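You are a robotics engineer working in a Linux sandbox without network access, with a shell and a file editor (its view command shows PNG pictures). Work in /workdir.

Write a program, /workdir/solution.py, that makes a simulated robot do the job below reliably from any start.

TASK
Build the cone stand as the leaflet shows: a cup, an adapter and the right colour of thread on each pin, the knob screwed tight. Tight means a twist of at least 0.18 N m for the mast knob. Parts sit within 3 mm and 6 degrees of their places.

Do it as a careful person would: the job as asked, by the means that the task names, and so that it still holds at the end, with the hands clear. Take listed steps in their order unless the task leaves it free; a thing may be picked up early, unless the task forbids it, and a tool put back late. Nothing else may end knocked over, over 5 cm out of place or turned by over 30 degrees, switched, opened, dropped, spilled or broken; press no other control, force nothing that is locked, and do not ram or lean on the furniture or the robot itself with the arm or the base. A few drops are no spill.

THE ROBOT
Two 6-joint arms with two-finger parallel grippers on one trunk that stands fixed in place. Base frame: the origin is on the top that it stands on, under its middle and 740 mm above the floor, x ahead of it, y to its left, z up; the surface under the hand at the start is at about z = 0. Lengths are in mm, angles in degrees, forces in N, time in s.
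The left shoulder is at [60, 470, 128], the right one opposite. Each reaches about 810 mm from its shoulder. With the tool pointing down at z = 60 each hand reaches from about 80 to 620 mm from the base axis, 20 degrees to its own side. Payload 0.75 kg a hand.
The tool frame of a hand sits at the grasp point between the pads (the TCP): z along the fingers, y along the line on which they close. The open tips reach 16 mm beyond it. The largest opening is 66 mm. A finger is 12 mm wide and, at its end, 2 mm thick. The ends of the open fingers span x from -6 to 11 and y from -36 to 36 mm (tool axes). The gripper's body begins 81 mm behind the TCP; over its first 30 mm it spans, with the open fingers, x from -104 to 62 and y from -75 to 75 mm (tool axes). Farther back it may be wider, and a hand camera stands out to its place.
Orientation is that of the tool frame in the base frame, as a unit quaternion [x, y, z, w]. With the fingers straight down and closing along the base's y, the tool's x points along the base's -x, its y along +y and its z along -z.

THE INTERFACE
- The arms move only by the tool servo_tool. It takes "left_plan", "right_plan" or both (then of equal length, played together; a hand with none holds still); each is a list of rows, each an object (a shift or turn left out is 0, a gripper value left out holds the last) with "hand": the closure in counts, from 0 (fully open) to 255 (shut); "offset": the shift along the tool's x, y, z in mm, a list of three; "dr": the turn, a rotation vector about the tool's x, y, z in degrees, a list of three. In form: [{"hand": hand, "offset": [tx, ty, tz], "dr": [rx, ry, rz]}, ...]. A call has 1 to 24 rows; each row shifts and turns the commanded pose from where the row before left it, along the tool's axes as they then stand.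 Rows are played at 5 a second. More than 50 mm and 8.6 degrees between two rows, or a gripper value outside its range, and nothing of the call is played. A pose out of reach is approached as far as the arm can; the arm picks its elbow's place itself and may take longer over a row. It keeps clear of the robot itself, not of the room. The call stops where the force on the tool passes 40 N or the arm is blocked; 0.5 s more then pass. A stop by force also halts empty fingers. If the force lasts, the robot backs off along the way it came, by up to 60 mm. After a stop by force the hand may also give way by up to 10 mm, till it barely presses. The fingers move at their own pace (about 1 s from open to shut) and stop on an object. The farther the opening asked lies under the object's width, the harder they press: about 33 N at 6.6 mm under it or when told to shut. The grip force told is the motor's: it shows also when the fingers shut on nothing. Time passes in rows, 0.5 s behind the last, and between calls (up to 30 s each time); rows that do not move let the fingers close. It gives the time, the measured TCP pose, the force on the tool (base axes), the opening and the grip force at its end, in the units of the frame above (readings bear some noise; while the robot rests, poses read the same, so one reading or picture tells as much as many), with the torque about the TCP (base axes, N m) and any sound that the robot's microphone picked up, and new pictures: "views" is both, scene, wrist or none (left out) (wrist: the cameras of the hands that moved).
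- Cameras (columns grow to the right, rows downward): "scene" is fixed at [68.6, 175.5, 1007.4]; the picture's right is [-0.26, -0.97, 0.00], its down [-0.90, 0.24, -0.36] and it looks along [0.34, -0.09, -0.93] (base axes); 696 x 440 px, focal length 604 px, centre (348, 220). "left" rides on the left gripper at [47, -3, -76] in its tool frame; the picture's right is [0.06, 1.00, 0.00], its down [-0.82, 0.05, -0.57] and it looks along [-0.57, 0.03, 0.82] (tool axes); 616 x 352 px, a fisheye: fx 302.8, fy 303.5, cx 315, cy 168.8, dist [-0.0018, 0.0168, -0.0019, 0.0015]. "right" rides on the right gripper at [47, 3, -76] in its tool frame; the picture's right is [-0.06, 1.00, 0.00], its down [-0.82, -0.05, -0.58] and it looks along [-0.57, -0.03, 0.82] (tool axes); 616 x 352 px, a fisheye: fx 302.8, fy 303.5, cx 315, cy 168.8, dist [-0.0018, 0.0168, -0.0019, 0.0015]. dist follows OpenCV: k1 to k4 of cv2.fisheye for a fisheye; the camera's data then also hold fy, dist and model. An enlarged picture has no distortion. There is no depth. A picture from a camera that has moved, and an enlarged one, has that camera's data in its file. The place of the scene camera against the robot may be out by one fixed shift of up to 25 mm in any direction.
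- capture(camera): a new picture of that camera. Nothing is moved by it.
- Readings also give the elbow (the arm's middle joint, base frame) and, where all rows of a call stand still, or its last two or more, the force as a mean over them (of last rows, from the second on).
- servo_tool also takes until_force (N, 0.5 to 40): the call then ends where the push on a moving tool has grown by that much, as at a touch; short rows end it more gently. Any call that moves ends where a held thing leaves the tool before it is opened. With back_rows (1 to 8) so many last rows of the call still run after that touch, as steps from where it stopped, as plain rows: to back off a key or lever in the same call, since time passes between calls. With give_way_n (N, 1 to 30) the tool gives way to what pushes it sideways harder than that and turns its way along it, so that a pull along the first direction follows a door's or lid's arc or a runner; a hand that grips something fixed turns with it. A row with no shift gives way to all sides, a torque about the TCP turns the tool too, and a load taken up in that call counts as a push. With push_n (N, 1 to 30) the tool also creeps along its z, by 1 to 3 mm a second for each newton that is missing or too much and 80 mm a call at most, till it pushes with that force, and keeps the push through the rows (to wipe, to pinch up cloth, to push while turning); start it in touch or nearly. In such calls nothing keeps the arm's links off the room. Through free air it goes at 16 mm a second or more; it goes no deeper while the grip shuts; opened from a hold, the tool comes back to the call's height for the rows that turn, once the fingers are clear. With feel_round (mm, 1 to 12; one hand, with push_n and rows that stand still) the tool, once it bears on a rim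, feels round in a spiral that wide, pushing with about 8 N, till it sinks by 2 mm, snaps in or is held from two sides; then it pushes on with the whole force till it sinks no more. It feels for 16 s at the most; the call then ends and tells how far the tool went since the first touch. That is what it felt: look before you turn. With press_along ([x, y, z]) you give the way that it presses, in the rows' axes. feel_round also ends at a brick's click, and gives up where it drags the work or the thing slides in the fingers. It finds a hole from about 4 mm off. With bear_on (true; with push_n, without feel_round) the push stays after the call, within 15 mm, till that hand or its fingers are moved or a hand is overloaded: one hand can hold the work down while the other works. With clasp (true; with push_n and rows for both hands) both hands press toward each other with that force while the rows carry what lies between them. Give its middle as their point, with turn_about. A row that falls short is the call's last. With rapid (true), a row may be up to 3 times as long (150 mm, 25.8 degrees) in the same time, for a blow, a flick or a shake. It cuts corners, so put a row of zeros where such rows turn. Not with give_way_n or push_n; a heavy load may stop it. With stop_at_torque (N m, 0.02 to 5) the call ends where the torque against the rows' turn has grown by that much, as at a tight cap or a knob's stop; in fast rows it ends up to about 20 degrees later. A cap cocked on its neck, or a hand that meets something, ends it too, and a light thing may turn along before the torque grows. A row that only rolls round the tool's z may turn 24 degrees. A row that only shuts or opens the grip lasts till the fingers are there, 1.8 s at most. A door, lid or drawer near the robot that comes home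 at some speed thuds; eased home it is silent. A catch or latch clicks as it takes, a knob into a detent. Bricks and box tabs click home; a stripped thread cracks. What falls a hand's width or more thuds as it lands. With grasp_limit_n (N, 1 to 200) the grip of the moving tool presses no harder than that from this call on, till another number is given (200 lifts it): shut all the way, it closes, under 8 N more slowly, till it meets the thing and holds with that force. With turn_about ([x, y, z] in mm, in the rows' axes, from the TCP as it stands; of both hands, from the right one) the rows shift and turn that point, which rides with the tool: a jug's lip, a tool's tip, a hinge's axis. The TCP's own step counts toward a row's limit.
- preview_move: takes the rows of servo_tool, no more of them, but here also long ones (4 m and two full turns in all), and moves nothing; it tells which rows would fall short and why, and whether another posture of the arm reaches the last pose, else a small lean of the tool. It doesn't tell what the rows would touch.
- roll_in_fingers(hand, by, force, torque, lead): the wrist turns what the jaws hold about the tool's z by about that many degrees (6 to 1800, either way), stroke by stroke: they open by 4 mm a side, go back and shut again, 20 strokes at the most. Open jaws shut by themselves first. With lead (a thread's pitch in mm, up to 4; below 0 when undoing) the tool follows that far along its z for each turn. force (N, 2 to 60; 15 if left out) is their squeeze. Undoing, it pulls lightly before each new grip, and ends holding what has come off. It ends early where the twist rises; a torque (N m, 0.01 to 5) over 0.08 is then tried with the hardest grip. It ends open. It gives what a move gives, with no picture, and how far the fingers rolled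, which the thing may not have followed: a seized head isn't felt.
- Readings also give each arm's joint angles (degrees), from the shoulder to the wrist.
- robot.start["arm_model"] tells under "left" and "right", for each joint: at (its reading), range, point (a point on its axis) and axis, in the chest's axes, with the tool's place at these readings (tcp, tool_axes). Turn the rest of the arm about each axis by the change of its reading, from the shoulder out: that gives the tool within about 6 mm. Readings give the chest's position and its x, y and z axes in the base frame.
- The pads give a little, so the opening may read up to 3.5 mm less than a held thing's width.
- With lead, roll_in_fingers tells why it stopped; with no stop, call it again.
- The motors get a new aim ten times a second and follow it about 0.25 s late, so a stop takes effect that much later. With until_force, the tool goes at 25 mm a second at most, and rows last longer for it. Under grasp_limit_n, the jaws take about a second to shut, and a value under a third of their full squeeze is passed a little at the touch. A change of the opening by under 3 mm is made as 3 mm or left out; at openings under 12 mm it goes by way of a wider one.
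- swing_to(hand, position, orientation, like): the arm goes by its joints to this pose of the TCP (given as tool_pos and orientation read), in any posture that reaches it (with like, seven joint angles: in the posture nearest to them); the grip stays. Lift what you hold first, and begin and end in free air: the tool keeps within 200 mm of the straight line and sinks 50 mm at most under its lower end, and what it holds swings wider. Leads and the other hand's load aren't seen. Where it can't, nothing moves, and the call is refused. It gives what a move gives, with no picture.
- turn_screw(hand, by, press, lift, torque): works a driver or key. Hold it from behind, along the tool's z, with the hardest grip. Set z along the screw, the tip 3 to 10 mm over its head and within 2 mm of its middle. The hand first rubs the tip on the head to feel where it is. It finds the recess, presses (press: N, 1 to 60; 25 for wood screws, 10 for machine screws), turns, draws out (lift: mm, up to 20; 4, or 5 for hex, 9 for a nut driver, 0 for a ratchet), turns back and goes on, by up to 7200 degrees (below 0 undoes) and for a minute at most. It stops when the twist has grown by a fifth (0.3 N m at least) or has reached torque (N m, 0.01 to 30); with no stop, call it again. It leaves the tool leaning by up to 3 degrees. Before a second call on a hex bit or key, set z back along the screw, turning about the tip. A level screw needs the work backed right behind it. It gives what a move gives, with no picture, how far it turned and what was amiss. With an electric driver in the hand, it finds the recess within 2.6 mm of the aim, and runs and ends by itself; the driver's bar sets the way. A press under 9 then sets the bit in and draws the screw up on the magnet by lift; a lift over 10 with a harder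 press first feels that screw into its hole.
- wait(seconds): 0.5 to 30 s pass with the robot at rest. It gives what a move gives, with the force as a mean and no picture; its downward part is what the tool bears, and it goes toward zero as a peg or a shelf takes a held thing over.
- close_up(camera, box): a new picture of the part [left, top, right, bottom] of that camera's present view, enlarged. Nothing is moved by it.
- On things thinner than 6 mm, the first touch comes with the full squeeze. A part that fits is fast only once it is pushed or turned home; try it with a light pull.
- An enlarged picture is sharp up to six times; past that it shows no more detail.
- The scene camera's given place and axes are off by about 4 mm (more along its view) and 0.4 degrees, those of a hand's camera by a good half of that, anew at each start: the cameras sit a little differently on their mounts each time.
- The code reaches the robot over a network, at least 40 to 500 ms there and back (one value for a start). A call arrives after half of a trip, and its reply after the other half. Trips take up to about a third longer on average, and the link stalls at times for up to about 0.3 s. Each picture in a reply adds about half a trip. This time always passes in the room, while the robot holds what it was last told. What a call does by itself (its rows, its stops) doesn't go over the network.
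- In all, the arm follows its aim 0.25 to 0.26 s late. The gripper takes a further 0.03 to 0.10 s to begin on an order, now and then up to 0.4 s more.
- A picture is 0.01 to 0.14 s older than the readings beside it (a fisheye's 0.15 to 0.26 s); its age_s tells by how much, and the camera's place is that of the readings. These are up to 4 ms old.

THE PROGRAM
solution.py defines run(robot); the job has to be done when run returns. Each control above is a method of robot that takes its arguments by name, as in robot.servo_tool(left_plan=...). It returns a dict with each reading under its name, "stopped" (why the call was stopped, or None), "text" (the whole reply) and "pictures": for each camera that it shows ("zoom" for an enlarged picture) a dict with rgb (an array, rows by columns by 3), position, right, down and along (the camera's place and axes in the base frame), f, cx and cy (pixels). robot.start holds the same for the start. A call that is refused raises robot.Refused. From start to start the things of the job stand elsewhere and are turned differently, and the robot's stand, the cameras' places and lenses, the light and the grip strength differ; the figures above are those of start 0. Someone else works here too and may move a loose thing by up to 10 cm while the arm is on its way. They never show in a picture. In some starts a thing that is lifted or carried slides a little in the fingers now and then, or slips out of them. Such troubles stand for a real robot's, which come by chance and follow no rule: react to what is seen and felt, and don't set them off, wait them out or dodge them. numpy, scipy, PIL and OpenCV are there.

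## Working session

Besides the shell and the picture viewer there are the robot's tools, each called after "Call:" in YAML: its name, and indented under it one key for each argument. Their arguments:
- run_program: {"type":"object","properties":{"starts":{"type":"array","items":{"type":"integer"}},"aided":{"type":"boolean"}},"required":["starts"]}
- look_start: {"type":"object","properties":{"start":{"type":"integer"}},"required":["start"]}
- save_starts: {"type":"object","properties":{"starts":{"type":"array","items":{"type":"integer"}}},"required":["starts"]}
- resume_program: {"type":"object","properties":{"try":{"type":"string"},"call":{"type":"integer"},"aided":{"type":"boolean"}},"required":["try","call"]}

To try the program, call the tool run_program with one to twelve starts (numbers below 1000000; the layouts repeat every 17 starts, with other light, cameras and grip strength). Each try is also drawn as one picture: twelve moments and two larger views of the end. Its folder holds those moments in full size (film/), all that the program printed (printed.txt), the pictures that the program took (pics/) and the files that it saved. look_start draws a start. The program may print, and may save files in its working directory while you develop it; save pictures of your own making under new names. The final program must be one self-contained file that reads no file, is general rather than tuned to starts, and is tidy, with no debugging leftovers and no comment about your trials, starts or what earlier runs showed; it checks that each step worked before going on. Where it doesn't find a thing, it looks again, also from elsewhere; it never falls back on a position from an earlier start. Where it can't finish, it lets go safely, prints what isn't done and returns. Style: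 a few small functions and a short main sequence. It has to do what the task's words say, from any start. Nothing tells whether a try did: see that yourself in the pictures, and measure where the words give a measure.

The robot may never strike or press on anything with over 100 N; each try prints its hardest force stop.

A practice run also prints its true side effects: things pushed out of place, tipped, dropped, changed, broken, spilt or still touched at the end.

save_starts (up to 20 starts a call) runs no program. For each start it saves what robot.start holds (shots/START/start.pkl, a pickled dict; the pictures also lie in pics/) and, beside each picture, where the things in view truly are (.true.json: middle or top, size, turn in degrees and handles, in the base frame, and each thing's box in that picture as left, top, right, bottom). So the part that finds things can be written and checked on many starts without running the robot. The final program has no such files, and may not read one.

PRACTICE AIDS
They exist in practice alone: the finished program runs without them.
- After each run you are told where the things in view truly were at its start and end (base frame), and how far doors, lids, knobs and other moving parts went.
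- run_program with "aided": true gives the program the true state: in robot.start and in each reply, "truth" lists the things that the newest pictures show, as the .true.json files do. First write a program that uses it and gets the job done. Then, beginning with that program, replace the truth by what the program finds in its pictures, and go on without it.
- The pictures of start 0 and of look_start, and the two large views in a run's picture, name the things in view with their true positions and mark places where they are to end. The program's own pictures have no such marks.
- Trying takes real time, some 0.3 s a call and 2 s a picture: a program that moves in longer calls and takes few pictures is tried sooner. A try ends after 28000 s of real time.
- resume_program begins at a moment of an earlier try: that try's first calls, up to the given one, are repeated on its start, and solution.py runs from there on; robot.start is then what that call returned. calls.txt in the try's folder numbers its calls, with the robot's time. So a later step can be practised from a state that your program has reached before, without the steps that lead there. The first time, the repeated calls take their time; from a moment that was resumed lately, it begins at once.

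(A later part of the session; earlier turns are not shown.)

```bash
cd /workdir && cat src/c_shapes.py src/d_parts.py
```

```text
# ---------------------------------------------------------------- shapes

def block(xs, ys, zs):
    return np.array(list(itertools.product(xs, ys, zs)), float)


def lathe(*profile, x=0.0, sides=36):
    """The corners of a round piece, from pairs of radius and height."""
    angles = np.arange(sides) * 2 * np.pi / sides
    ring = np.c_[np.cos(angles), np.sin(angles)] * 2 / (1 + np.cos(np.pi / sides))
    return np.vstack([np.c_[ring * radius + (x, 0), np.full(sides, height)] for radius, height in profile])


def disc(radius, height, **options):
    return lathe((radius, height - 0.02), (radius, height), **options)


def patch(xs, ys, height):
    return block(xs, ys, (height - 0.02, height))


def edges(corners, tint, spacing, above=-1.0):
    """Rows along the edges of a convex piece: point, direction, both faces' normals and the tint it stands out in."""
    hull, rows = ConvexHull(corners), []
    for face, neighbours in enumerate(hull.neighbors):
        for k, other in enumerate(neighbours):
            first, second = hull.equations[[face, other], :3]
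            a, b = corners[np.delete(hull.simplices[face], k)]
            if other > face and first @ second < 0.9999 and norm(b - a) > 0.3 and min(a[2], b[2]) > above:
                count = int(np.ceil(norm(b - a) / spacing))
                rows += [[a + (b - a) * (i + 0.5) / count, unit(b - a), first, second, tint] for i in range(count)]
    return np.array(rows)


def skin(corners, spacing):
    """The corners of a convex piece, and points spread over its faces."""
    points = [corners]
    for triangle in corners[ConvexHull(corners).simplices]:
        n = int(np.ceil(norm(triangle - np.roll(triangle, 1, 0), axis=1).max() / spacing))
        points.append(np.array([(i, j, n - i - j) for i in range(n + 1) for j in range(n + 1 - i)]) @ triangle / n)
    points = np.vstack(points)
    return points[np.unique(np.round(points / spacing), axis=0, return_index=True)[1]]


class Shape:
    """Convex solids, which block the way and the sight, and outlines, which show in pictures."""

    def __init__(self, solids, outlines=()):
        self.planes = [np.unique(ConvexHull(corners).equations.round(5), axis=0) for corners in solids]
        self.skin = np.vstack([skin(corners, max(7, np.ptp(corners, axis=0).max() / 30)) for corners in solids])
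        self.bounds = self.skin.min(0), self.skin.max(0)
        self.middle, self.radius = np.mean(self.bounds, 0), norm(np.ptp(self.skin, axis=0)) / 2
        self.edges = np.vstack([edges(*outline) for outline in outlines]) if outlines else None


class Thing:
    """A shape at a place."""

    def __init__(self, shape, place):
        self.shape, self.pose = shape, place

    @property
    def middle(self):
        return apply(self.pose, self.shape.middle)

    def distance(self, points, most=25.0):
        """About how far the nearest of the points is from the thing."""
        local = apply(inv(self.pose), points)
        low, high = self.shape.bounds
        local = local[((local > low - most) & (local < high + most)).all(1)]
        return min((local @ planes[:, :3].T + planes[:, 3]).max(1).min(initial=most) for planes in self.shape.planes)

    def hides(self, points, eye, margin):
        """Which of the points the thing, grown by the margin, hides from the eye."""
        points, eye = apply(inv(self.pose), points), apply(inv(self.pose), eye)
        near = norm(np.cross(unit(points - eye), self.shape.middle - eye), axis=1) < self.shape.radius + 3
        hidden = np.zeros(len(points), bool)
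        for planes in self.shape.planes if near.any() else ():
            height = points[near] @ planes[:, :3].T + planes[:, 3] - margin
            sinking = (points[near] - eye) @ planes[:, :3].T + 1e-9
            enters = np.where(sinking > 0, height / sinking, 0).max(1, initial=0)
            leaves = np.where(sinking < 0, height / sinking, 1).min(1, initial=1)
            hidden[near] |= enters < leaves
        return hidden


@functools.cache
def fingers(width):
    """The fingers in the tool frame, at a whole number of millimetres of opening."""
    finger = np.vstack([block((-6, 6), (0, 2), [16]), block((-28, 28), (1.5, 25), (-48, -58)), block((-24, 24), (2, 27), [-82])])
    return Shape([(finger + Y * width / 2) * (1, side, 1) for side in (-1, 1)])


PALM = Shape([block((-26, 26), (-77, 77), (-81, -113)), block((30, 64), (-14, 14), (-79, -113)),
              np.vstack([block([-106], (-28, 28), (-83, -118)), block([-25], (-28, 28), (-102, -152))]),
              block((-42, 42), (-44, 44), (-113, -230))])

# ---------------------------------------------------------------- the kit

# Tints: mixes of red, green and blue in which a piece is brighter than what lies round it. ANY is brighter or darker.
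LIGHT, ANY, YELLOW, TEAL, ORANGE = np.array([[.33, .34, .33], [0, 0, 0], [.7, .3, -1], [-1, .6, .4], [.8, -.6, -.2]])
PINS = (-114, -52, 52, 114)  # pins 1 to 4 along the base's x; its numbered strip lies toward -y
MAT_TOP, PLATE_TOP, SOCKET_TOP, PIN_TOP, CUP_FLOOR, SHOULDER, STUD_TOP, BAR_TOP = 8, 13, 43, 68, 3, 170, 188, 9
UPRIGHT, ON_ITS_SIDE = np.eye(4), turn(Y, 90)


class Kind(Shape):
    """A part of the kit, with how it shows from above, how it can rest and how it is held."""
    width, twins = 0, range(0, 360, 15)  # twins: the turns about its own z that leave it the same

    def __init__(self, name, solids, outlines, tint, footprint, rests=(UPRIGHT,), yaws=(0,), **holding):
        super().__init__(solids, outlines)
        self.name, self.tint, self.footprint = name, np.array(tint), footprint
        self.rests = [turn(Z, yaw) @ rest for rest in rests for yaw in (yaws if rest is not UPRIGHT or not self.round else [0])]
        self.__dict__.update(holding)

    @property
    def round(self):
        return self.footprint[0] == self.footprint[1]

    def resting(self, turned, place):
        """Its pose when it is turned like this and rests on the point."""
        middle = apply(turned, self.middle)
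        return shift(place - np.r_[middle[:2], apply(turned, self.skin)[:, 2].min()]) @ turned

    def grasp(self, tilt, short=0):
        """The tool's pose on it, with the point at its grip height lying depth beyond the TCP."""
        return shift(Z * self.height) @ hand_down(0, tilt) @ shift(-Z * (self.depth + short))


def base_kind():
    ball = lathe(*[(np.cos(a), np.sin(a)) for a in np.radians(np.arange(-80, 81, 20))], sides=12) * 4.4
    plate = (block((-145.6, 145.6), (-35.6, 35.6), (4.4, 8.6))[:, None] + ball).reshape(-1, 3)
    solids = [block((-147.5, 147.5), (-37.5, 37.5), (0, 12.6)), block((-12.5, 12.5), (-12.5, 12.5), (12, 42.6))]
    outlines = [(plate, -LIGHT, 7, 6), (patch((-140.1, 140.1), (-38, -28.9), PLATE_TOP), (.7, .3, 0), 4.5),
                (patch((-6.45, 6.45), (-6.45, 6.45), 42.7), -LIGHT, 2)]
    pins = [lathe((3, 12), (3, PIN_TOP), x=x, sides=8) for x in PINS]
    return Kind('base', solids + pins, outlines, -LIGHT, (300, 80), yaws=(0, 180))


def mat_kind():
    border = patch((-312, 312), (-152.1, 152.1), 7.8)
    return Kind('mat', [block((-318, 318), (-158, 158), (0, MAT_TOP))], [(border, -YELLOW, 10)], (-.7, 0, 1), (630, 310))


def cup_kind():
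    outlines = [(disc(25.5, 11.2, sides=48), LIGHT, 9), (disc(23.2, 11.2, sides=24), -LIGHT, 9), (disc(25.4, 0.1, sides=36), ANY, 9),
                (disc(3.4, 3.2, sides=16), -LIGHT, 9)]
    wall = [apply(turn(Z, yaw), block((23, 25), (-7, 7), (0, 11))) for yaw in range(0, 360, 36)]
    return Kind('cup', wall + [lathe((25, 0), (25, CUP_FLOOR), sides=12)], outlines, LIGHT, (51, 51),
                height=6, depth=12, width=51, force=10, tilts=(0, 10, 18))


def adapter_kind():
    body = lathe((10.95, 0.3), (10.95, 12), (7.8, 35.7))
    return Kind('adapter', [body], [(body, ORANGE, 2.5), (disc(3.4, 36.2, sides=16), (-.8, -.2, 0), 9)], ORANGE, (22, 22),
                (UPRIGHT, ON_ITS_SIDE), range(0, 360, 45), height=10, depth=9, width=22, force=15, tilts=(0, 10, 20))


def cone_kind(colour, tint):
    thread = lathe((20, 7), (16.05, 59.3), (10.5, 63))
    solids = [thread, lathe((20.5, 0), (20.5, 4)), lathe((9.5, 60), (9.5, 67.4), sides=12)]
    return Kind(colour + ' cone', solids, [(thread, tint, 3.5), (disc(7.2, 67.6, sides=16), -LIGHT, 9)], tint, (40, 40),
                (UPRIGHT, turn(Y, 95)), range(0, 360, 45), height=40, depth=10, width=35, force=15, tilts=(0, 10, 20, 30))


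def mast_kind():
    pieces = [block((-5.75, 5.75), (-5.75, 5.75), (0.1, 169.75)), block((-3.75, 3.75), (-3.75, 3.75), (169.75, 176.75)),
              lathe((3, 176.75), (3, 187), (2.05, STUD_TOP), sides=16)]
    outlines = [(piece, ANY, spacing) for piece, spacing in zip(pieces, (3.5, 1.5, 1.5))]
    return Kind('mast', pieces, outlines, (-.5, 0, 1.5), (176, 12),
                (ON_ITS_SIDE,), (0, 180), height=52, depth=8, width=12, force=30, tilts=(60,), twins=range(0, 360, 90))


def bar_kind():
    plank = np.vstack([block((-124.5, 124.5), (-10.9, 10.9), (0, 8.8)), block((-129, 129), (-7.5, 7.5), (0, 8.8))])
    outlines = [(plank, TEAL, 6), (patch((-4.55, 4.55), (-4.55, 4.55), 8.8), -LIGHT, 1.5)]
    return Kind('bar', [plank], outlines + [(disc(4.5, BAR_TOP, x=x, sides=16), -TEAL, 9) for x in PINS], TEAL, (258, 22),
                height=4.5, depth=8, width=22, force=30, tilts=(0, 10, 20), twins=(0, 180))


def knob_kind():
    pieces = [lathe((13.05, 4.6), (13.05, 14.5), (11.6, 16), sides=48), lathe((8.8, 0), (8.8, 4.6), sides=24)]
    return Kind('knob', pieces, [(piece, -LIGHT, 2.5) for piece in pieces], -LIGHT, (26, 26),
                (UPRIGHT, ON_ITS_SIDE), range(0, 360, 45), height=10, depth=10, width=26, force=20, tilts=(0,))


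BASE, MAT, CUP, ADAPTER, MAST, BAR, KNOB = (
    make() for make in (base_kind, mat_kind, cup_kind, adapter_kind, mast_kind, bar_kind, knob_kind))
CONES = [cone_kind('red', (.9, -.9, 0)), cone_kind('yellow', (.3, .6, -.9)),
         cone_kind('green', (-.7, 1, -.3)), cone_kind('blue', (-.7, -.2, .9))]
# What to keep clear of: the leaflet and the bins, in the mat's frame, and the camera's post, in the base frame.
FURNITURE = Shape([np.vstack([block((-213, 213), (170, 330), [0]), block((-213, 213), (262, 285), [290])]),
                   block((-520, -334), (-210, 165), (0, 75))])
# The wooden rests under the mast and the bar, in their frames.
RESTS = {MAST: Shape([block((6, 16), (-20, 20), (z - 6, z + 6)) for z in (24, 159)]),
         BAR: Shape([block((x - 6, x + 6), (-20, 20), (-10, 0)) for x in (-72, 72)])}
POST = Shape([lathe((60, 0), (45, 60), sides=8), lathe((35, 0), (35, 700), sides=8)])
```

```bash
cd /workdir && cat src/e_vision.py src/f_cell.py
```

```text
# ---------------------------------------------------------------- seeing

class View:
    """An undistorted picture from a hand's camera, taking in so many millimetres round a point."""

    def __init__(self, arm, point, radius):
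        fisheye = arm.robot.start['pictures'][arm.side]
        rows, columns = fisheye['rgb'].shape[:2]
        ray = apply(inv(arm.tool() @ arm.mount), point)
        wanted = unit(ray[:2]) * fisheye['f'] * np.arctan2(norm(ray[:2]), ray[2]) + (fisheye['cx'], fisheye['cy'])
        spot = np.clip(wanted, (150, 41), (columns - 150, rows - 41))
        half = np.clip(fisheye['f'] * np.arctan2(radius, norm(ray)) + abs(wanted - spot).max(), 55, 235)
        spot[0] = np.clip(spot[0], half + 1, columns - half - 1)
        box = np.r_[spot - (half, 40), spot + (half, 40)].astype(int).tolist()
        self.read(arm, arm.robot.close_up(camera=arm.side, box=box)['pictures']['zoom'])
        self.n = getattr(DEV.get('rec'), 'n', 0)

    def read(self, arm, picture):
        self.arm, self.rgb, self.f, self.centre = arm, picture['rgb'], picture['f'], np.array([picture['cx'], picture['cy']])
        self.q, self.hand = arm.chain.inverse(camera_pose(picture) @ inv(arm.nominal_mount)), fingers(round(arm.width))

    @property
    def tool(self):
        return self.arm.tool(self.q)

    @property
    def camera(self):
        return self.tool @ self.arm.mount

    def pixels(self, rays):
        return rays[..., :2] / np.maximum(rays[..., 2:], 1e-3) * self.f + self.centre

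    def shows(self, points, things=()):
        """Which points lie in the picture, in front of the fingers and the things."""
        camera = self.camera
        pixels = self.pixels(apply(inv(camera), points))
        shown = ((pixels > 3) & (pixels < np.array(self.rgb.shape[1::-1]) - 4)).all(1)
        for thing, margin in [(Thing(self.hand, self.tool), 1)] + [(thing, -0.3) for thing in things]:
            shown[shown] = ~thing.hides(points[shown], camera[:3, 3], margin)
        return shown

    def colours(self, pixels):
        return cv2.remap(self.rgb, pixels.astype(np.float32), None, cv2.INTER_LINEAR, borderMode=cv2.BORDER_REPLICATE).astype(float)


class Trace:
    """The edges in a view that lie within reach (pixels) of a thing's outline."""

    def __init__(self, view, thing, things, reach):
        self.view, self.thing = view, thing
        frame, rows = self.frame(), thing.shape.edges
        facing = np.einsum('ni,nki->nk', inv(frame)[:3, 3] - rows[:, 0], rows[:, 2:4]) > 0
        rows = rows[facing[:, 0] != facing[:, 1]]
        rows = rows[view.shows(apply(thing.pose, rows[:, 0]), {thing, *things})]
        self.expected, self.points, self.normals, self.levels = len(rows), rows[:0, 0], np.zeros((0, 2)), np.zeros(0)
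        if not len(rows):
            return
        rays = apply(frame, rows[:, 0])
        across = np.cross(rows[:, 1] @ frame[:3, :3].T, rays)
        across *= np.sign((across * ((rows[:, 2] + rows[:, 3]) @ frame[:3, :3].T)).sum(1))[:, None]
        pixels, normals = view.pixels(rays), unit(across[:, :2])
        steps = np.arange(-reach - 2, reach + 2.1, 0.5)
        line = pixels[:, None] + steps[:, None] * normals[:, None]
        profile = np.mean([view.colours(line + normals[:, None, ::-1] * (side, -side)) for side in (-2, -1, 0, 1, 2)], 0)
        fall = (profile[:, :-6] + profile[:, 1:-5] + profile[:, 2:-4] - profile[:, 4:-2] - profile[:, 5:-1] - profile[:, 6:]) / 3
        fall = np.where(rows[:, 4].any(1)[:, None], (fall * rows[:, None, 4]).sum(-1), norm(fall, axis=2) / 3 ** 0.5)
        before, peak, after, steps = fall[:, :-2], fall[:, 1:-1], fall[:, 2:], steps[4:-4]
        merit = np.where((peak >= before) & (peak > after), peak, 0) * np.exp(-(steps / reach) ** 2)
        best = np.arange(len(rows)), merit.argmax(1)
        offsets = steps[best[1]] + 0.25 * (before - after)[best] / np.minimum((before - 2 * peak + after)[best], -1e-6)
        found = (merit[best] > 0) & (peak[best] > 4.5)
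        self.points, self.normals = rows[found, 0], normals[found]
        self.levels = ((pixels * normals).sum(1) + offsets)[found]

    def frame(self):
        return inv(self.view.camera) @ self.thing.pose

    def misses(self):
        """How far each edge found lies off the outline, in pixels."""
        return (self.view.pixels(apply(self.frame(), self.points)) * self.normals).sum(1) - self.levels


def solve(sights, things, assign, spread, reaches, state=None):
    """Fits the unknowns that assign() sets, spread about zero, to the edges of (view, thing) pairs; gives the last traces."""
    state = np.zeros(len(spread)) if state is None else state
    for reach in reaches:
        assign(state)
        traces = [Trace(view, thing, things, reach) for view, thing in sights]
        misses, slopes = np.concatenate([trace.misses() for trace in traces]), []
        for step in np.eye(len(state)) * 0.01:
            assign(state + step)
            slopes.append((np.concatenate([trace.misses() for trace in traces]) - misses) / 0.01)
        slopes, step = np.transpose(slopes), np.zeros(len(state))
        for width in np.geomspace(reach, reach / 4, 5):
            weights = 1 / (reach ** 2 / 4) / (1 + ((misses + slopes @ step) / width) ** 2) ** 2
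            step = -np.linalg.solve((slopes.T * weights) @ slopes + np.diag(spread ** -2.0),
                                    (slopes.T * weights) @ misses + state / spread ** 2)
        state += step
    assign(state)
    return traces


def agreement(traces):
    """The share of the outline in sight that has an edge right on it."""
    hits = sum((abs(trace.misses()) < 0.8 + trace.view.f * 0.25 / norm(trace.frame()[:3, 3])).sum() for trace in traces)
    return hits / (sum(trace.expected for trace in traces) + 8)


def locate(thing, views, things, spread, pivot=None, tries=10):
    """Moves the thing to where the views show it best; spread holds the doubt about its shifts and turns at the pivot."""
    pivot, start, spread = shift(thing.middle) if pivot is None else pivot, thing.pose, np.array(spread, float)
    offsets, fits = np.random.default_rng(0).normal(size=(tries, 6)) * spread, []

    def assign(state):
        thing.pose = pivot @ nudged(np.eye(4), state) @ inv(pivot) @ start
    for attempt, offset in enumerate(offsets):
        state, reaches = offset * (attempt > 1), (6, 4, 3, 3) if attempt == 1 else (20, 12, 7, 4, 3)
        score = agreement(solve([(view, thing) for view in views], things, assign, spread, reaches, state))
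        fits.append((score - 0.01 * norm(state / spread), score, thing.pose))
        if attempt > 0 and max(fit[1] for fit in fits) > 0.8:
            break
    _, score, thing.pose = max(fits, key=lambda fit: fit[0])
    if tries > 1: note_fit(thing, start, views, things, spread, pivot, score, len(fits))
    return score


def chart(views, things, tint, height):
    """A grid of places over the table, the tint that the views show there at a height, and where they show it."""
    grid = np.dstack(np.meshgrid(np.arange(80, 700, 3.0), np.arange(-420, 580, 3.0), [height]))
    total, weight = 0, 0
    for view in views:
        rays = apply(inv(view.camera), grid)
        share = view.shows(grid.reshape(-1, 3), things).reshape(grid.shape[:2]) * (300 / norm(rays, axis=2)) ** 4
        total, weight = total + share * (view.colours(view.pixels(rays)) @ tint), weight + share
    seen, tones = weight > 0, total / (weight + 1e-9)
    return grid[..., :2], np.where(seen, tones, np.median(tones[seen])), seen


def blobs(kind, views, things, height):
    """The places and yaws of patches with the kind's tint and footprint, the likeliest first."""
    grid, tones, seen = chart(views, things, kind.tint, height)
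    half, border = np.array(kind.footprint) / 2, np.clip(min(kind.footprint) / 2, 7, 20)
    yaws, scores = [0] if kind.round else range(0, 180, 3), []
    span = np.arange(-(n := int(norm(half + border) / 3)), n + 1) * 3
    for yaw in yaws:
        local = np.dstack(np.meshgrid(span, span)) @ turn(Z, yaw)[:2, :2]
        beyond = norm(local, axis=2) - half[0] if kind.round else (abs(local) - half).max(2)
        inside, ring = beyond < 0, (beyond >= 0) & (beyond < border)
        ways = ((0, 1), (0, -1), (1, 0), (-1, 0))[:4 if kind.round else 2]
        sides = [ring & (unit(local) @ way > 0.7 * kind.round) for way in ways]
        scores.append(np.min([cv2.filter2D(tones, -1, inside / inside.sum() - side / side.sum()) for side in sides], 0))
    best, turns = np.max(scores, 0) * seen, np.argmax(scores, 0)
    while best.max() > 4:
        spot = np.unravel_index(best.argmax(), best.shape)
        yield grid[spot], yaws[turns[spot]]
        best[norm(grid - grid[spot], axis=2) < max(30, min(kind.footprint) * 0.8)] = 0

# ---------------------------------------------------------------- the table

ARM_DOUBT = np.r_[10, 10, 4, .5, .5, 1, [2.5] * 6, [2.5] * 3, [.3] * 3]
# Looks for each arm's calibration: the point from the base's middle, the hand's yaw and tilt, the camera's distance.
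TOURS = dict(left=[(0, 170, -10, -15, 320), (0, 0, 0, -10, 300), (0, 80, -130, -10, 240), (0, 50, 20, 20, 260), (-40, 50, 150, -5, 260),
                   (-80, -90, -120, -5, 290), (0, -60, -90, 0, 210), (50, 190, 60, 0, 270)],
             right=[(0, -150, 20, 15, 280), (-90, -200, 110, 0, 300), (-70, -280, 170, -10, 280), (40, -260, 50, -5, 330),
                    (-40, -320, -40, 0, 300), (140, -300, 40, 10, 300)])
BACK_OFF = shift(-60 * Z)


class Table:
    """What is known of the things on the table, and the arms' ways among them."""

    def __init__(self, robot):
        self.left, self.right = Arm(robot, 'left'), Arm(robot, 'right')
        self.fixtures, self.loose, self.fitted = [Thing(POST, np.eye(4))], [], []
        self.base = self.mat = None
        self.working, self.last_seen = self.right, None

    @property
    def things(self):
        return self.fixtures + self.loose + self.fitted

    def floor(self, place):
        """The point of the base's plate, the mat or the table under a place."""
        over = lambda thing, z: thing.distance(np.r_[place[:2], z][None]) < 0
        return np.r_[place[:2], MAT_TOP if self.mat is None else MAT_TOP * over(self.mat, 4) + PLATE_TOP * over(self.base, 14)]

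    def room(self, place, ignore=None, most=60):
        """How far the nearest thing is from the space just over a place."""
        column = self.floor(place) + np.outer((5, 15, 30), Z)
        others = [thing for thing in self.things if thing not in (ignore, self.mat, self.base)]
        return min(thing.distance(column, most) for thing in others)

    def crowding(self, tools, width, load=None, ignore=None, room=8):
        """Grows as the hand and its load come near to things at these poses; over 100 they touch."""
        small = fingers(round(width)).skin if load is None else np.vstack([fingers(round(width)).skin, load])
        cost = 0
        for points, spare, wanted in (small, 0, room), (PALM.skin, 4, 20):
            points = np.vstack([apply(tool, points) for tool in tools])
            gaps = np.array([points[:, 2].min()] + [thing.distance(points) for thing in self.things if thing is not ignore]) - spare
            cost += (10 * np.maximum(0, 1 - gaps / wanted) ** 2 + 100 * (gaps < 0.5)).sum()
        return cost

    def travel(self, arm, goal):
        """Swings an arm to the goal over whatever lies between, with the other arm out of the way."""
        if arm is not self.working:
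            self.park(self.working)
            self.working = arm
        start, end = arm.q, arm.joints(goal)
        if end is None:
            raise Trouble('a pose is out of reach')
        load = apply(arm.held, arm.load.shape.skin) if arm.load else None
        best = np.inf, None
        for lift in (0, 4, 8, 13, 19, 26):
            raised = [q - np.radians([0, lift, 0, 0, 0, 0]) for q in (start, end)]
            path = arm.route(start, *raised, end) if lift else arm.route(start, end)
            tools = [arm.tool(q) for q in path] + [arm.tool((q + after) / 2) for q, after in zip(path, path[1:])]
            cost = self.crowding(tools, arm.width, load, arm.load, room=20) + lift / 8
            if cost < best[0]:
                best = cost, path
            if best[0] < (lift + 4) / 8:
                break
        arm.follow(best[1])

    def park(self, arm):
        side = np.sign(arm.chain.points[1, 1])
        self.travel(arm, shift(240, 420 * side, 250) @ hand_down(-20 * side))

    def look(self, arm, point, yaw, tilt=0, distance=300):
        """A wide view of the point, from as near to that stance as the arm can go."""
        goal = hand_down(yaw, tilt)
        goal[:3, 3] = point - apply(goal, arm.mount[:3, 3] + distance * np.array([-0.4, 0, 0.917]))
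        homeward = shift(25 * unit((arm.chain.points[1] - goal[:3, 3]) * (1, 1, 0)))
        for _ in range(12):
            if arm.joints(goal) is not None and self.crowding([goal], 66, room=25) < 3:
                break
            goal = homeward @ goal
        self.travel(arm, goal)
        if arm.width < 60:
            arm.open(66)
        return View(arm, point, distance)

    def detect(self, kind, views, count=1, spread=(10, 10, 3, 5, 5, 10), needed=0.62):
        """Things of a kind that the views show, the clearest first."""
        found, height = [], dict(mat=MAT_TOP, base=20, mast=28, bar=26).get(kind.name, MAT_TOP + 2 + kind.middle[2] * 0.7)
        spots = (spot for spot in blobs(kind, views, self.fixtures[:2], height) if self.room(spot[0]) > min(10, kind.width / 3))
        for place, yaw in itertools.islice(spots, count + 4):
            point = self.floor(place) + Z * dict(mat=-MAT_TOP, mast=10, bar=10).get(kind.name, 0)
            near = [view for view in views if view.shows(np.r_[place, height][None], self.fixtures[:2])[0]]
            near = sorted(near, key=lambda view: norm(view.camera[:3, 3] - point))[:3]
            guesses = [Thing(kind, kind.resting(turn(Z, yaw) @ rest, point)) for rest in kind.rests]
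            best = max(guesses, key=lambda guess: locate(guess, near, self.things, spread, tries=1))
            scores = sorted(locate(Thing(kind, best.pose), [view], self.things, (1, 1, .5, .3, .3, .3), tries=1) for view in near)
            note('detect', kind=kind.name, place=place, scores=scores, middle=best.middle)
            found.append((np.mean(scores[-2:]), best))
            clear = []
            for score, thing in sorted(found, key=lambda pair: -pair[0]):
                if score > needed and all(norm(thing.middle - other.middle) > 15 for _, other in clear):
                    clear.append((score, thing))
            found = clear[:count]
            if len(found) == count and found[-1][0] > 0.8:
                break
        return [thing for _, thing in found]

    def adjust(self, views, reaches):
        """Fits the errors of the views' arm to the base's and mat's edges; for the left arm, their places too."""
        arm, marks = views[0].arm, [mark for mark in (self.base, self.mat) if mark]
        starts, doubt = [mark.pose for mark in marks], 1 if arm is self.left else 1e-4

        def assign(state):
            arm.errors = state[:18]
            for mark, start, (x, y, yaw) in zip(marks, starts, state[18:].reshape(-1, 3)):
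                mark.pose = nudged(start, np.array([x, y, 0, 0, 0, yaw]))
        spread = np.r_[ARM_DOUBT, np.tile([40, 40, 8], len(marks)) * doubt]
        return agreement(solve(list(itertools.product(views, marks)), self.things, assign, spread, reaches,
                               np.r_[arm.errors, np.zeros(3 * len(marks))]))

    def sight_base(self, arm):
        """Finds the base with an arm that is not calibrated yet, and gives that view."""
        side = np.sign(arm.chain.points[1, 1])
        for x, y, yaw in (370, 110, 65), (370, 20, 75), (370, 200, 85), (300, 110, 45), (420, 110, 90):
            view = self.look(arm, np.array([x, y, MAT_TOP]), -yaw * side, 7 - 8 * side, 355 - 25 * side)
            known, self.fixtures = self.fixtures, self.fixtures[:1]
            bases = self.detect(BASE, [view], spread=(30, 30, 20, 5, 5, 10), needed=0.72)
            self.fixtures = known
            for base in bases:
                self.base = self.base or Thing(BASE, shift(self.floor(base.pose[:, 3])) @ turn(Z, heading(base.pose[:, 0])))
                arm.errors[:6] = gap(arm.stand @ shift(arm.chain.points[1]), self.base.pose @ inv(base.pose) @ shift(arm.chain.points[1]))
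                return view
        raise Trouble('the base is not to be seen')

    def calibrate(self, arm):
        """Learns where the arm's tool truly is from a tour of looks at the base and the mat; gives the views."""
        views = [self.sight_base(arm)]
        self.adjust(views, (8, 6, 4))
        for x, y, *stance in TOURS[arm.side]:
            views.append(self.look(arm, self.base.pose[:3, 3] + (x, y, 0), *stance))
            score = self.adjust(views, (24, 12, 6, 3))
            if self.mat is None and len(views) > 2:
                self.find_mat(views)
        note('calibrated', side=arm.side, score=score, errors=arm.errors, base=self.base.pose)
        if score < 0.55 or self.mat is None:
            raise Trouble(f'the {arm.side} arm could not be calibrated')
        return views

    def find_mat(self, views):
        for self.mat in self.detect(MAT, views, spread=(30, 30, .01, .01, .01, 5)):
            self.mat.pose = shift(*self.mat.pose[:2, 3], 0) @ turn(Z, heading(self.mat.pose[:, 0]) % 180 - 180)
            self.fixtures += [Thing(FURNITURE, self.mat.pose), self.mat, self.base]

    def survey(self):
        """Calibrates both arms and notes where the parts lie."""
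        views = self.calibrate(self.left) + self.calibrate(self.right)
        for kind, count in [(BAR, 1), (MAST, 1), (CUP, 4), *((cone, 1) for cone in CONES), (ADAPTER, 4), (KNOB, 1)] * 2:
            missing = count - sum(thing.shape is kind for thing in self.loose)
            self.loose += self.detect(kind, views, missing) if missing else []
        self.fixtures += [Thing(RESTS[thing.shape], thing.pose) for thing in self.loose if thing.shape in RESTS]
        for th in self.loose: note('found', kind=th.shape.name, middle=th.middle, z=th.pose[:3, 2])

    def nearer_arm(self, point):
        return min(self.left, self.right, key=lambda arm: norm(arm.chain.points[1] - point) - 120 * (arm is self.left))

    def find(self, kind):
        """A loose thing of the kind; if none is known, looks where it was seen last, and then all over the table."""
        middle = self.base.pose[:3, 3]
        looks = [(self.last_seen, yaw) for yaw in (0, -80, 80) if self.last_seen is not None]
        looks += [(middle + (x, y, 0), 0) for y in (0, 180, 360, -180, -360) for x in (-150, 0, 130)]
        for point, yaw in looks:
            if not any(thing.shape is kind for thing in self.loose):
                arm = self.nearer_arm(point)
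                view = self.look(arm, self.floor(point), heading(point - arm.chain.points[1]) + yaw)
                self.loose += self.detect(kind, [view])
        for thing in self.loose:
            if thing.shape is kind:
                return thing
        raise Trouble(f'no {kind.name} is to be seen')

    def lose(self, thing):
        self.last_seen = thing.middle
        self.loose[:] = [other for other in self.loose if other is not thing]

    def free_spots(self, thing, count=3):
        """Flat, free points that both arms reach well."""
        spots = [self.floor(place) for place in itertools.product(range(170, 340, 20), range(-160, 170, 20))]
        ring = lathe((28, 0), sides=8)
        spots = [spot for spot in spots if all(self.floor(spot + step)[2] == spot[2] <= MAT_TOP for step in ring)]
        spots.sort(key=lambda spot: max(norm(arm.chain.points[1] - spot) for arm in (self.left, self.right)) - 5 * self.room(spot, thing))
        chosen = []
        for spot in spots:
            if all(norm(spot - other) > 45 for other in chosen):
                chosen.append(spot)
        return chosen[:count]
```

```bash
cd /workdir && cat src/g_work.py src/z_dev.py dev/x4.py dev/x5.py dev/rec.py dev/build.sh
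```

```text
# ---------------------------------------------------------------- handling

HOVER = 15  # how high a load waits over what it is to meet


def strain(q):
    """How awkward a posture is."""
    elbow, roll, bend, spin = np.degrees(q[2:])
    return (roll / 60) ** 2 + (spin / 110) ** 2 + max(0, 4 - elbow / 10) ** 2 + max(0, 3 - bend / 10) ** 2


class Plan:
    """The best way for an arm to carry a thing to one of some places; its cost is over 100 if there is none."""

    def __init__(self, table, arm, thing, places, tilts, rise):
        self.table, self.arm, self.thing, self.kind, self.cost = table, arm, thing, thing.shape, np.inf
        for short, tilt in itertools.product((0, 4), tilts):
            grasp, cost = self.kind.grasp(tilt, short), 10 * short + abs(tilt) / 10
            if cost < self.cost:
                taking, start = self.stance([thing.pose], grasp, self.kind.width + 20, 30)
                if cost + taking < self.cost:
                    giving, end = self.stance(places, grasp, self.kind.width + 8, rise)
                    if cost + taking + giving < self.cost:
                        self.cost, self.grasp, self.start, self.end = cost + taking + giving, grasp, start, end

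    def stance(self, places, grasp, width, rise):
        """The cost of the best way to have the hand round the thing at one of the places, and the thing's pose for it."""
        options, best = [], (np.inf, None)
        for place in (place @ turn(Z, yaw) for place in places for yaw in self.kind.twins):
            tool = place @ grasp
            if tool[2, 2] < -0.42 and abs(tool[2, 1]) < 0.14:
                postures = [self.arm.joints(goal) for goal in (tool, tool @ shift(-25 * Z), shift(rise * Z) @ tool)]
                if all(q is not None for q in postures):
                    options.append((max(map(strain, postures)) + 20 * abs(tool[2, 1]), place, tool))
        for cost, place, tool in sorted(options, key=lambda option: option[0]):
            if cost < best[0]:
                cost += self.table.crowding([tool, tool @ BACK_OFF], min(66, width), ignore=self.thing)
                best = min(best, (cost, place), key=lambda option: option[0])
        return best


def backed_off(arm, tool):
    """The pose behind this one, as far back as the arm reaches."""
    poses = [tool @ shift(-back * Z) for back in range(60, 0, -5)]
    return next((goal for goal in poses if arm.joints(shift(3 * Z) @ goal) is not None), tool)


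def sight(table, arm, thing, spread):
    """Measures a thing in a close picture."""
    return locate(thing, [View(arm, thing.middle, thing.shape.radius + 15)], table.things, spread)


def pick(table, plan):
    """Takes the thing, after a close look at it."""
    arm, thing, kind = plan.arm, plan.thing, plan.kind
    note('plan', kind=kind.name, side=arm.side, cost=plan.cost, grasp=plan.grasp, start=plan.start, end=plan.end)
    thing.pose = plan.start
    table.travel(arm, backed_off(arm, thing.pose @ plan.grasp))
    arm.open(66)
    if sight(table, arm, thing, (4, 4, 1.5, 2, 2, 2)) < 0.55:
        table.lose(thing)
        raise Trouble(f'the {kind.name} is not where it was')
    arm.open(kind.width + 20)
    tool = thing.pose @ plan.grasp
    arm.slide(tool @ shift(-25 * Z), tool @ shift(-3 * Z), pace=15)
    arm.settle(tool, 1.0)
    arm.shut(kind.force)
    note('shut', miss=gap(tool, arm.tool()), width=arm.width, force=arm.reply[arm.side + '_finger_force'])
    table.lose(thing)
    if not -6 < arm.width - kind.width < 5:
        raise Trouble(f'the fingers did not get the {kind.name}')
    arm.load, arm.held, arm.origin = thing, inv(arm.tool()) @ thing.pose, thing.pose
    arm.held[1, 3] -= apply(arm.held, Z * kind.height)[1]
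    arm.slide(shift(30 * Z) @ arm.tool(), pace=12)


def gauge(arm):
    """Measures how the load sits in the fingers."""
    load, kind = arm.load, arm.load.shape
    view = View(arm, apply(arm.tool() @ arm.held, Z * min(kind.middle[2], 20)), min(kind.radius, 50) + 10)
    load.pose = view.tool @ arm.held
    if locate(load, [view], [], (2, 0.7, 2, 1.5, 5, 1.5), view.tool @ shift(Z * kind.depth)) < 0.4:
        raise Trouble(f'the {kind.name} is not in the fingers as it should be')
    arm.held = inv(view.tool) @ load.pose


def holding(arm, place, height=0.0):
    """The tool's pose that holds the load so high over the place."""
    return place @ shift(Z * height) @ inv(arm.held)


def release(table, arm):
    """Lets go, backs off, and gives the thing where a look then shows it."""
    thing, kind = arm.load, arm.load.shape
    thing.pose, arm.load = arm.tool() @ arm.held, None
    table.lose(thing)
    arm.open(kind.width + 8)
    arm.slide(backed_off(arm, arm.tool()), pace=15)
    arm.open(66)
    if sight(table, arm, thing, (2, 2, 3, 3, 3, 2)) < 0.5:
        raise Trouble(f'the {kind.name} did not stay where it was put')
    return thing


def set_down(table, arm, place):
    table.travel(arm, shift(30 * Z) @ holding(arm, place))
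    gauge(arm)
    arm.slide(shift(5 * Z) @ holding(arm, place), pace=12)
    arm.slide(shift(-1 * Z) @ holding(arm, place), pace=3, free=False)
    table.loose.insert(0, release(table, arm))


def restage(table, thing):
    """Stands the thing up where both arms reach it or, failing that, lays it so that it can be stood up."""
    kind, spots = thing.shape, table.free_spots(thing)
    standing, arms = thing.pose[2, 2] > 0.7, (table.left, table.right)
    places = [shift(spot) for spot in spots]
    plans = [Plan(table, arm, thing, places, kind.tilts if standing else (35, 45, 55, -35, -45, -55), 30) for arm in arms]
    if min(plan.cost for plan in plans) > 100 and not standing:
        for arm in arms:
            yaws = [heading(arm.chain.points[1] - spot) - heading(thing.pose[:, 2]) for spot in spots]
            places = [kind.resting(turn(Z, yaw) @ pose(axes=thing.pose[:3, :3]), spot) for yaw, spot in zip(yaws, spots)]
            plans.append(Plan(table, arm, thing, places, (90, 70, 110, -90, -70, -110), 30))
    plan = min(plans, key=lambda plan: plan.cost)
    if plan.cost > 100:
        raise Trouble(f'the {kind.name} lies where no hand can take it')
    pick(table, plan)
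    set_down(table, plan.arm, plan.end)


def aim(table, arm, mate, seat, mouth):
    """Measures the load and its mate, and lines them up; gives the load's place."""
    hover = holding(arm, mate.pose @ seat, mouth + HOVER)
    if mate is table.base:
        table.travel(arm, hover)
        gauge(arm)
        locate(mate, [View(arm, apply(mate.pose @ seat, Z), 250)], table.things + [arm.load], (1, 1, .01, .01, .01, .3))
    else:
        beside = [hover @ shift(-20, side, 0) for side in (-28, 28)]
        table.travel(arm, min(beside, key=lambda tool: norm(tool[:3, 3] - arm.chain.points[1])))
        gauge(arm)
        view = View(arm, apply(mate.pose, Z * SHOULDER), 40)
        arm.load.pose = view.tool @ arm.held
        locate(mate, [view], table.things + [arm.load], (1.5, 1.5, .5, .2, .2, 1.5), shift(apply(mate.pose, SHOULDER * Z)))
        arm.slide(holding(arm, mate.pose @ seat, mouth + 10))
    arm.settle(holding(arm, mate.pose @ seat, mouth + 4))
    note('settled', miss=gap(holding(arm, mate.pose @ seat, mouth + 4), arm.tool()))
    return mate.pose @ seat


def lower(arm, place, height, pace):
    """Lowers the load to a height over its place; tells how far it stays short of that."""
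    arm.slide(holding(arm, place, height), pace=pace, free=False)
    note('lowered', height=height, miss=gap(holding(arm, place, height), arm.tool()), force=arm.reply[arm.side + '_contact_force'])
    return gap(holding(arm, place, height), arm.tool())[2]


def insert(table, arm, mate, seat, mouth):
    """Brings the load over its pin, socket or spigot and lowers it home."""
    for attempt in range(3):
        place = aim(table, arm, mate, seat, mouth)
        if lower(arm, place, mouth - 9, 4) < 4 and lower(arm, place, -1, 10) < 4:
            return place
        arm.slide(holding(arm, place, mouth + HOVER), pace=12, free=False)
    raise Trouble(f'the {arm.load.shape.name} does not go home')


def fetch(table, kind, place, rise):
    """Gets a part into the left hand, so held that it can go to the place; gives that place as the hand needs it turned."""
    for _ in range(4):
        thing = table.find(kind)
        plan = Plan(table, table.left, thing, [place], kind.tilts, rise)
        if plan.cost < 100:
            pick(table, plan)
            return plan.end
        restage(table, thing)
    raise Trouble(f'the {kind.name} cannot be brought within reach')


def recover(table):
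    """Frees the working hand: a load goes back to where it was taken from."""
    arm = table.working
    arm.call('wait', seconds=1)
    if arm.load and arm.width > 5:
        set_down(table, arm, arm.origin)
        return
    if arm.load:
        table.last_seen, arm.load = apply(arm.tool() @ arm.held, arm.load.shape.middle), None
    arm.open(arm.width + 10)
    arm.slide(backed_off(arm, arm.tool()), free=False)


def fit(table, kind, mate, seat, mouth):
    """Fetches a part and puts it on its seat."""
    arm = table.left
    snap(table)
    seat = inv(mate.pose) @ fetch(table, kind, mate.pose @ seat, mouth + HOVER)
    snap(table)
    place = insert(table, arm, mate, seat, mouth)
    thing = release(table, arm)
    note('fitted', kind=kind.name, miss=gap(place, thing.pose))
    table.fitted.append(thing)
    return thing


def persist(table, action, *arguments):
    for attempt in range(6):
        try:
            if attempt:
                recover(table)
            return action(table, *arguments)
        except Trouble as trouble:
            note('TROUBLE', what=str(trouble))
            last = trouble
    raise last

def note(tag, **k):
    np.set_printoptions(precision=2, suppress=True, linewidth=200)
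    f = lambda v: ('%.2f' % v if isinstance(v, float) else str(np.r_[v[:3, 3], gap(np.eye(4), v)[3:]]) if np.shape(v) == (4, 4) else str(np.array(v)) if isinstance(v, (list, tuple)) else str(v))
    line = ' '.join([str(getattr(DEV.get('rec'), 'n', '')), tag] + ['%s=%s' % (a, f(b)) for a, b in k.items()])
    if DEV.get('rec'):
        DEV['rec'].note(tag, **k)
        open('log.txt', 'a').write(line + '\n')
    else:
        print(line)
DEV = {}

def note_fit(thing, start, views, things, spread, pivot, score, tries):
    if DEV.get('rec'):
        name = lambda t: getattr(t.shape, 'name', None)
        DEV['rec'].note('fit', kind=name(thing), start=start, end=thing.pose, views=[v.n for v in views], spread=spread, pivot=pivot, score=score,
                        things=[(name(t), t.pose) for t in things if name(t) and t is not thing], why=__import__('sys')._getframe(2).f_code.co_name)
        open('log.txt', 'a').write('%d   fit %s %s score=%.2f tries=%d moved=%s\n' % (DEV['rec'].n, __import__('sys')._getframe(2).f_code.co_name, name(thing), score, tries, gap(inv(pivot) @ start, inv(pivot) @ thing.pose)))

def snap(T):
    import pickle
    if DEV.get('rec'):
        nm = lambda t: t.shape.name if hasattr(t.shape, 'name') else 'post' if t.shape is POST else 'furniture' if t.shape is FURNITURE else 'rest ' + [k.name for k in RESTS if RESTS[k] is t.shape][0]
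        arm = lambda a: dict(errors=a.errors, lag=a.lag, lag_cov=a.lag_cov, aim=a.aim, reply={k: v for k, v in a.reply.items() if k != 'pictures'}, held=a.held, load=a.load and nm(a.load))
        pickle.dump(dict(left=arm(T.left), right=arm(T.right), working=T.working.side, **{k: [(nm(t), t.pose) for t in getattr(T, k)] for k in ('fixtures', 'loose', 'fitted')}),
                    open(DEV.get('dir', '.') + '/snap_%d.pkl' % DEV['rec'].n, 'wb'))
        note('snap', fitted=len(T.fitted))

def resumed(robot, run, n):
    import pickle
    robot.start = pickle.load(open(f'/workdir/runs/{run}/rec.pkl', 'rb'))[2]
    S, T = pickle.load(open(f'/workdir/runs/{run}/snap_{n}.pkl', 'rb')), Table(robot)
    K = {k.name: k for k in [BASE, MAT, CUP, ADAPTER, MAST, BAR, KNOB] + CONES} | {'post': POST, 'furniture': FURNITURE} | {'rest ' + k.name: v for k, v in RESTS.items()}
    for k in 'fixtures', 'loose', 'fitted':
        setattr(T, k, [Thing(K[a], p) for a, p in S[k]])
    T.mat, T.base, T.working = T.fixtures[2], T.fixtures[3], getattr(T, S['working'])
    for a in T.left, T.right:
        a.__dict__.update(S[a.side]); a.load = a.load and Thing(K[a.load], np.eye(4))
        if DEV.get('rec'): note('calibrated', side=a.side, errors=a.errors, base=T.base.pose)
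    if DEV.get('rec'): DEV['rec'].note('start', start=robot.start); DEV['rec'].n = n
    return T
def run(robot):
    robot=DEV['rec']=Rec(robot); T=Table(robot)
    T.survey()
    for kinds,z in ([CUP]*4,PLATE_TOP),([ADAPTER]*4,PLATE_TOP+CUP_FLOOR),(CONES,PLATE_TOP+CUP_FLOOR):
        for kind,x in zip(kinds,PINS):
            fit(T,kind,T.base,shift(x,0,z),PIN_TOP-z)
    mast=fit(T,MAST,T.base,shift(0,0,PLATE_TOP),SOCKET_TOP-PLATE_TOP)
def run(robot):
    robot=DEV['rec']=Rec(robot); T=resumed(robot,'012_start0',384); mast=T.fitted[-1]
    mast.pose=T.base.pose@shift(0,0,PLATE_TOP)
    bar=persist(T,fit,BAR,mast,shift(0,0,SHOULDER),STUD_TOP-SHOULDER)
    snap(T)
    arm=T.left; seat=shift(0,0,SHOULDER+BAR_TOP); mouth=STUD_TOP-SHOULDER-BAR_TOP
    place=persist(T,lambda T: aim(T,arm,mast,inv(mast.pose)@fetch(T,KNOB,mast.pose@seat,mouth+HOVER),mouth))
    snap(T)
    lower(arm,place,mouth-5,2)
    snap(T)
    View(arm,apply(place,Z*10),40)
    for i in range(4):
        r=arm.call('roll_in_fingers',hand='left',by=1800,force=15,torque=0.25,lead=1.0)
        print(r['text'][:700]); note('rolled',z=(inv(place)@arm.tool())[:3,3],w=arm.width,keys=list(r))
        View(arm,apply(place,Z*10),40)
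        if r['stopped']: break
import pickle,time,atexit
class Rec:
    """dev: records all calls and replies"""
    def __init__(s,robot):
        s._r=robot; s.start=robot.start; s.Refused=robot.Refused; s.f=open('rec.pkl','wb'); s.n=0; pickle.dump(('start',{},robot.start),s.f)
    def __getattr__(s,n):
        def f(**k):
            t=time.time(); r=getattr(s._r,n)(**k); r['wall']=time.time()-t; r['cpu']=time.process_time(); s.n+=1; r['n']=s.n; s.last=r; pickle.dump((n,k,r),s.f); s.f.flush()
            if r.get('stopped'): open('log.txt','a').write('%d   [%s stopped: %s]\n'%(s.n,n,r['stopped']))
            return r
        return f
    def note(s,tag,**k): pickle.dump(('note:'+tag,k,None),s.f); s.f.flush()
def read(path):
    L=[]
    with open(path,'rb') as f:
        while True:
            try: L.append(pickle.load(f))
            except EOFError: return L
#!/bin/bash
# build.sh [test file]: solution.py = sources + optional dev main
cd /workdir; cat src/*.py > dev/sol.py
if [ -n "$1" ]; then (cat dev/sol.py; echo "import sys; sys.path.insert(0,'/workdir/dev'); from rec import Rec; np.set_printoptions(precision=2,suppress=True,linewidth=170)"; cat $1) > solution.py; else cp dev/sol.py solution.py; fi
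python3 -m py_compile solution.py
```

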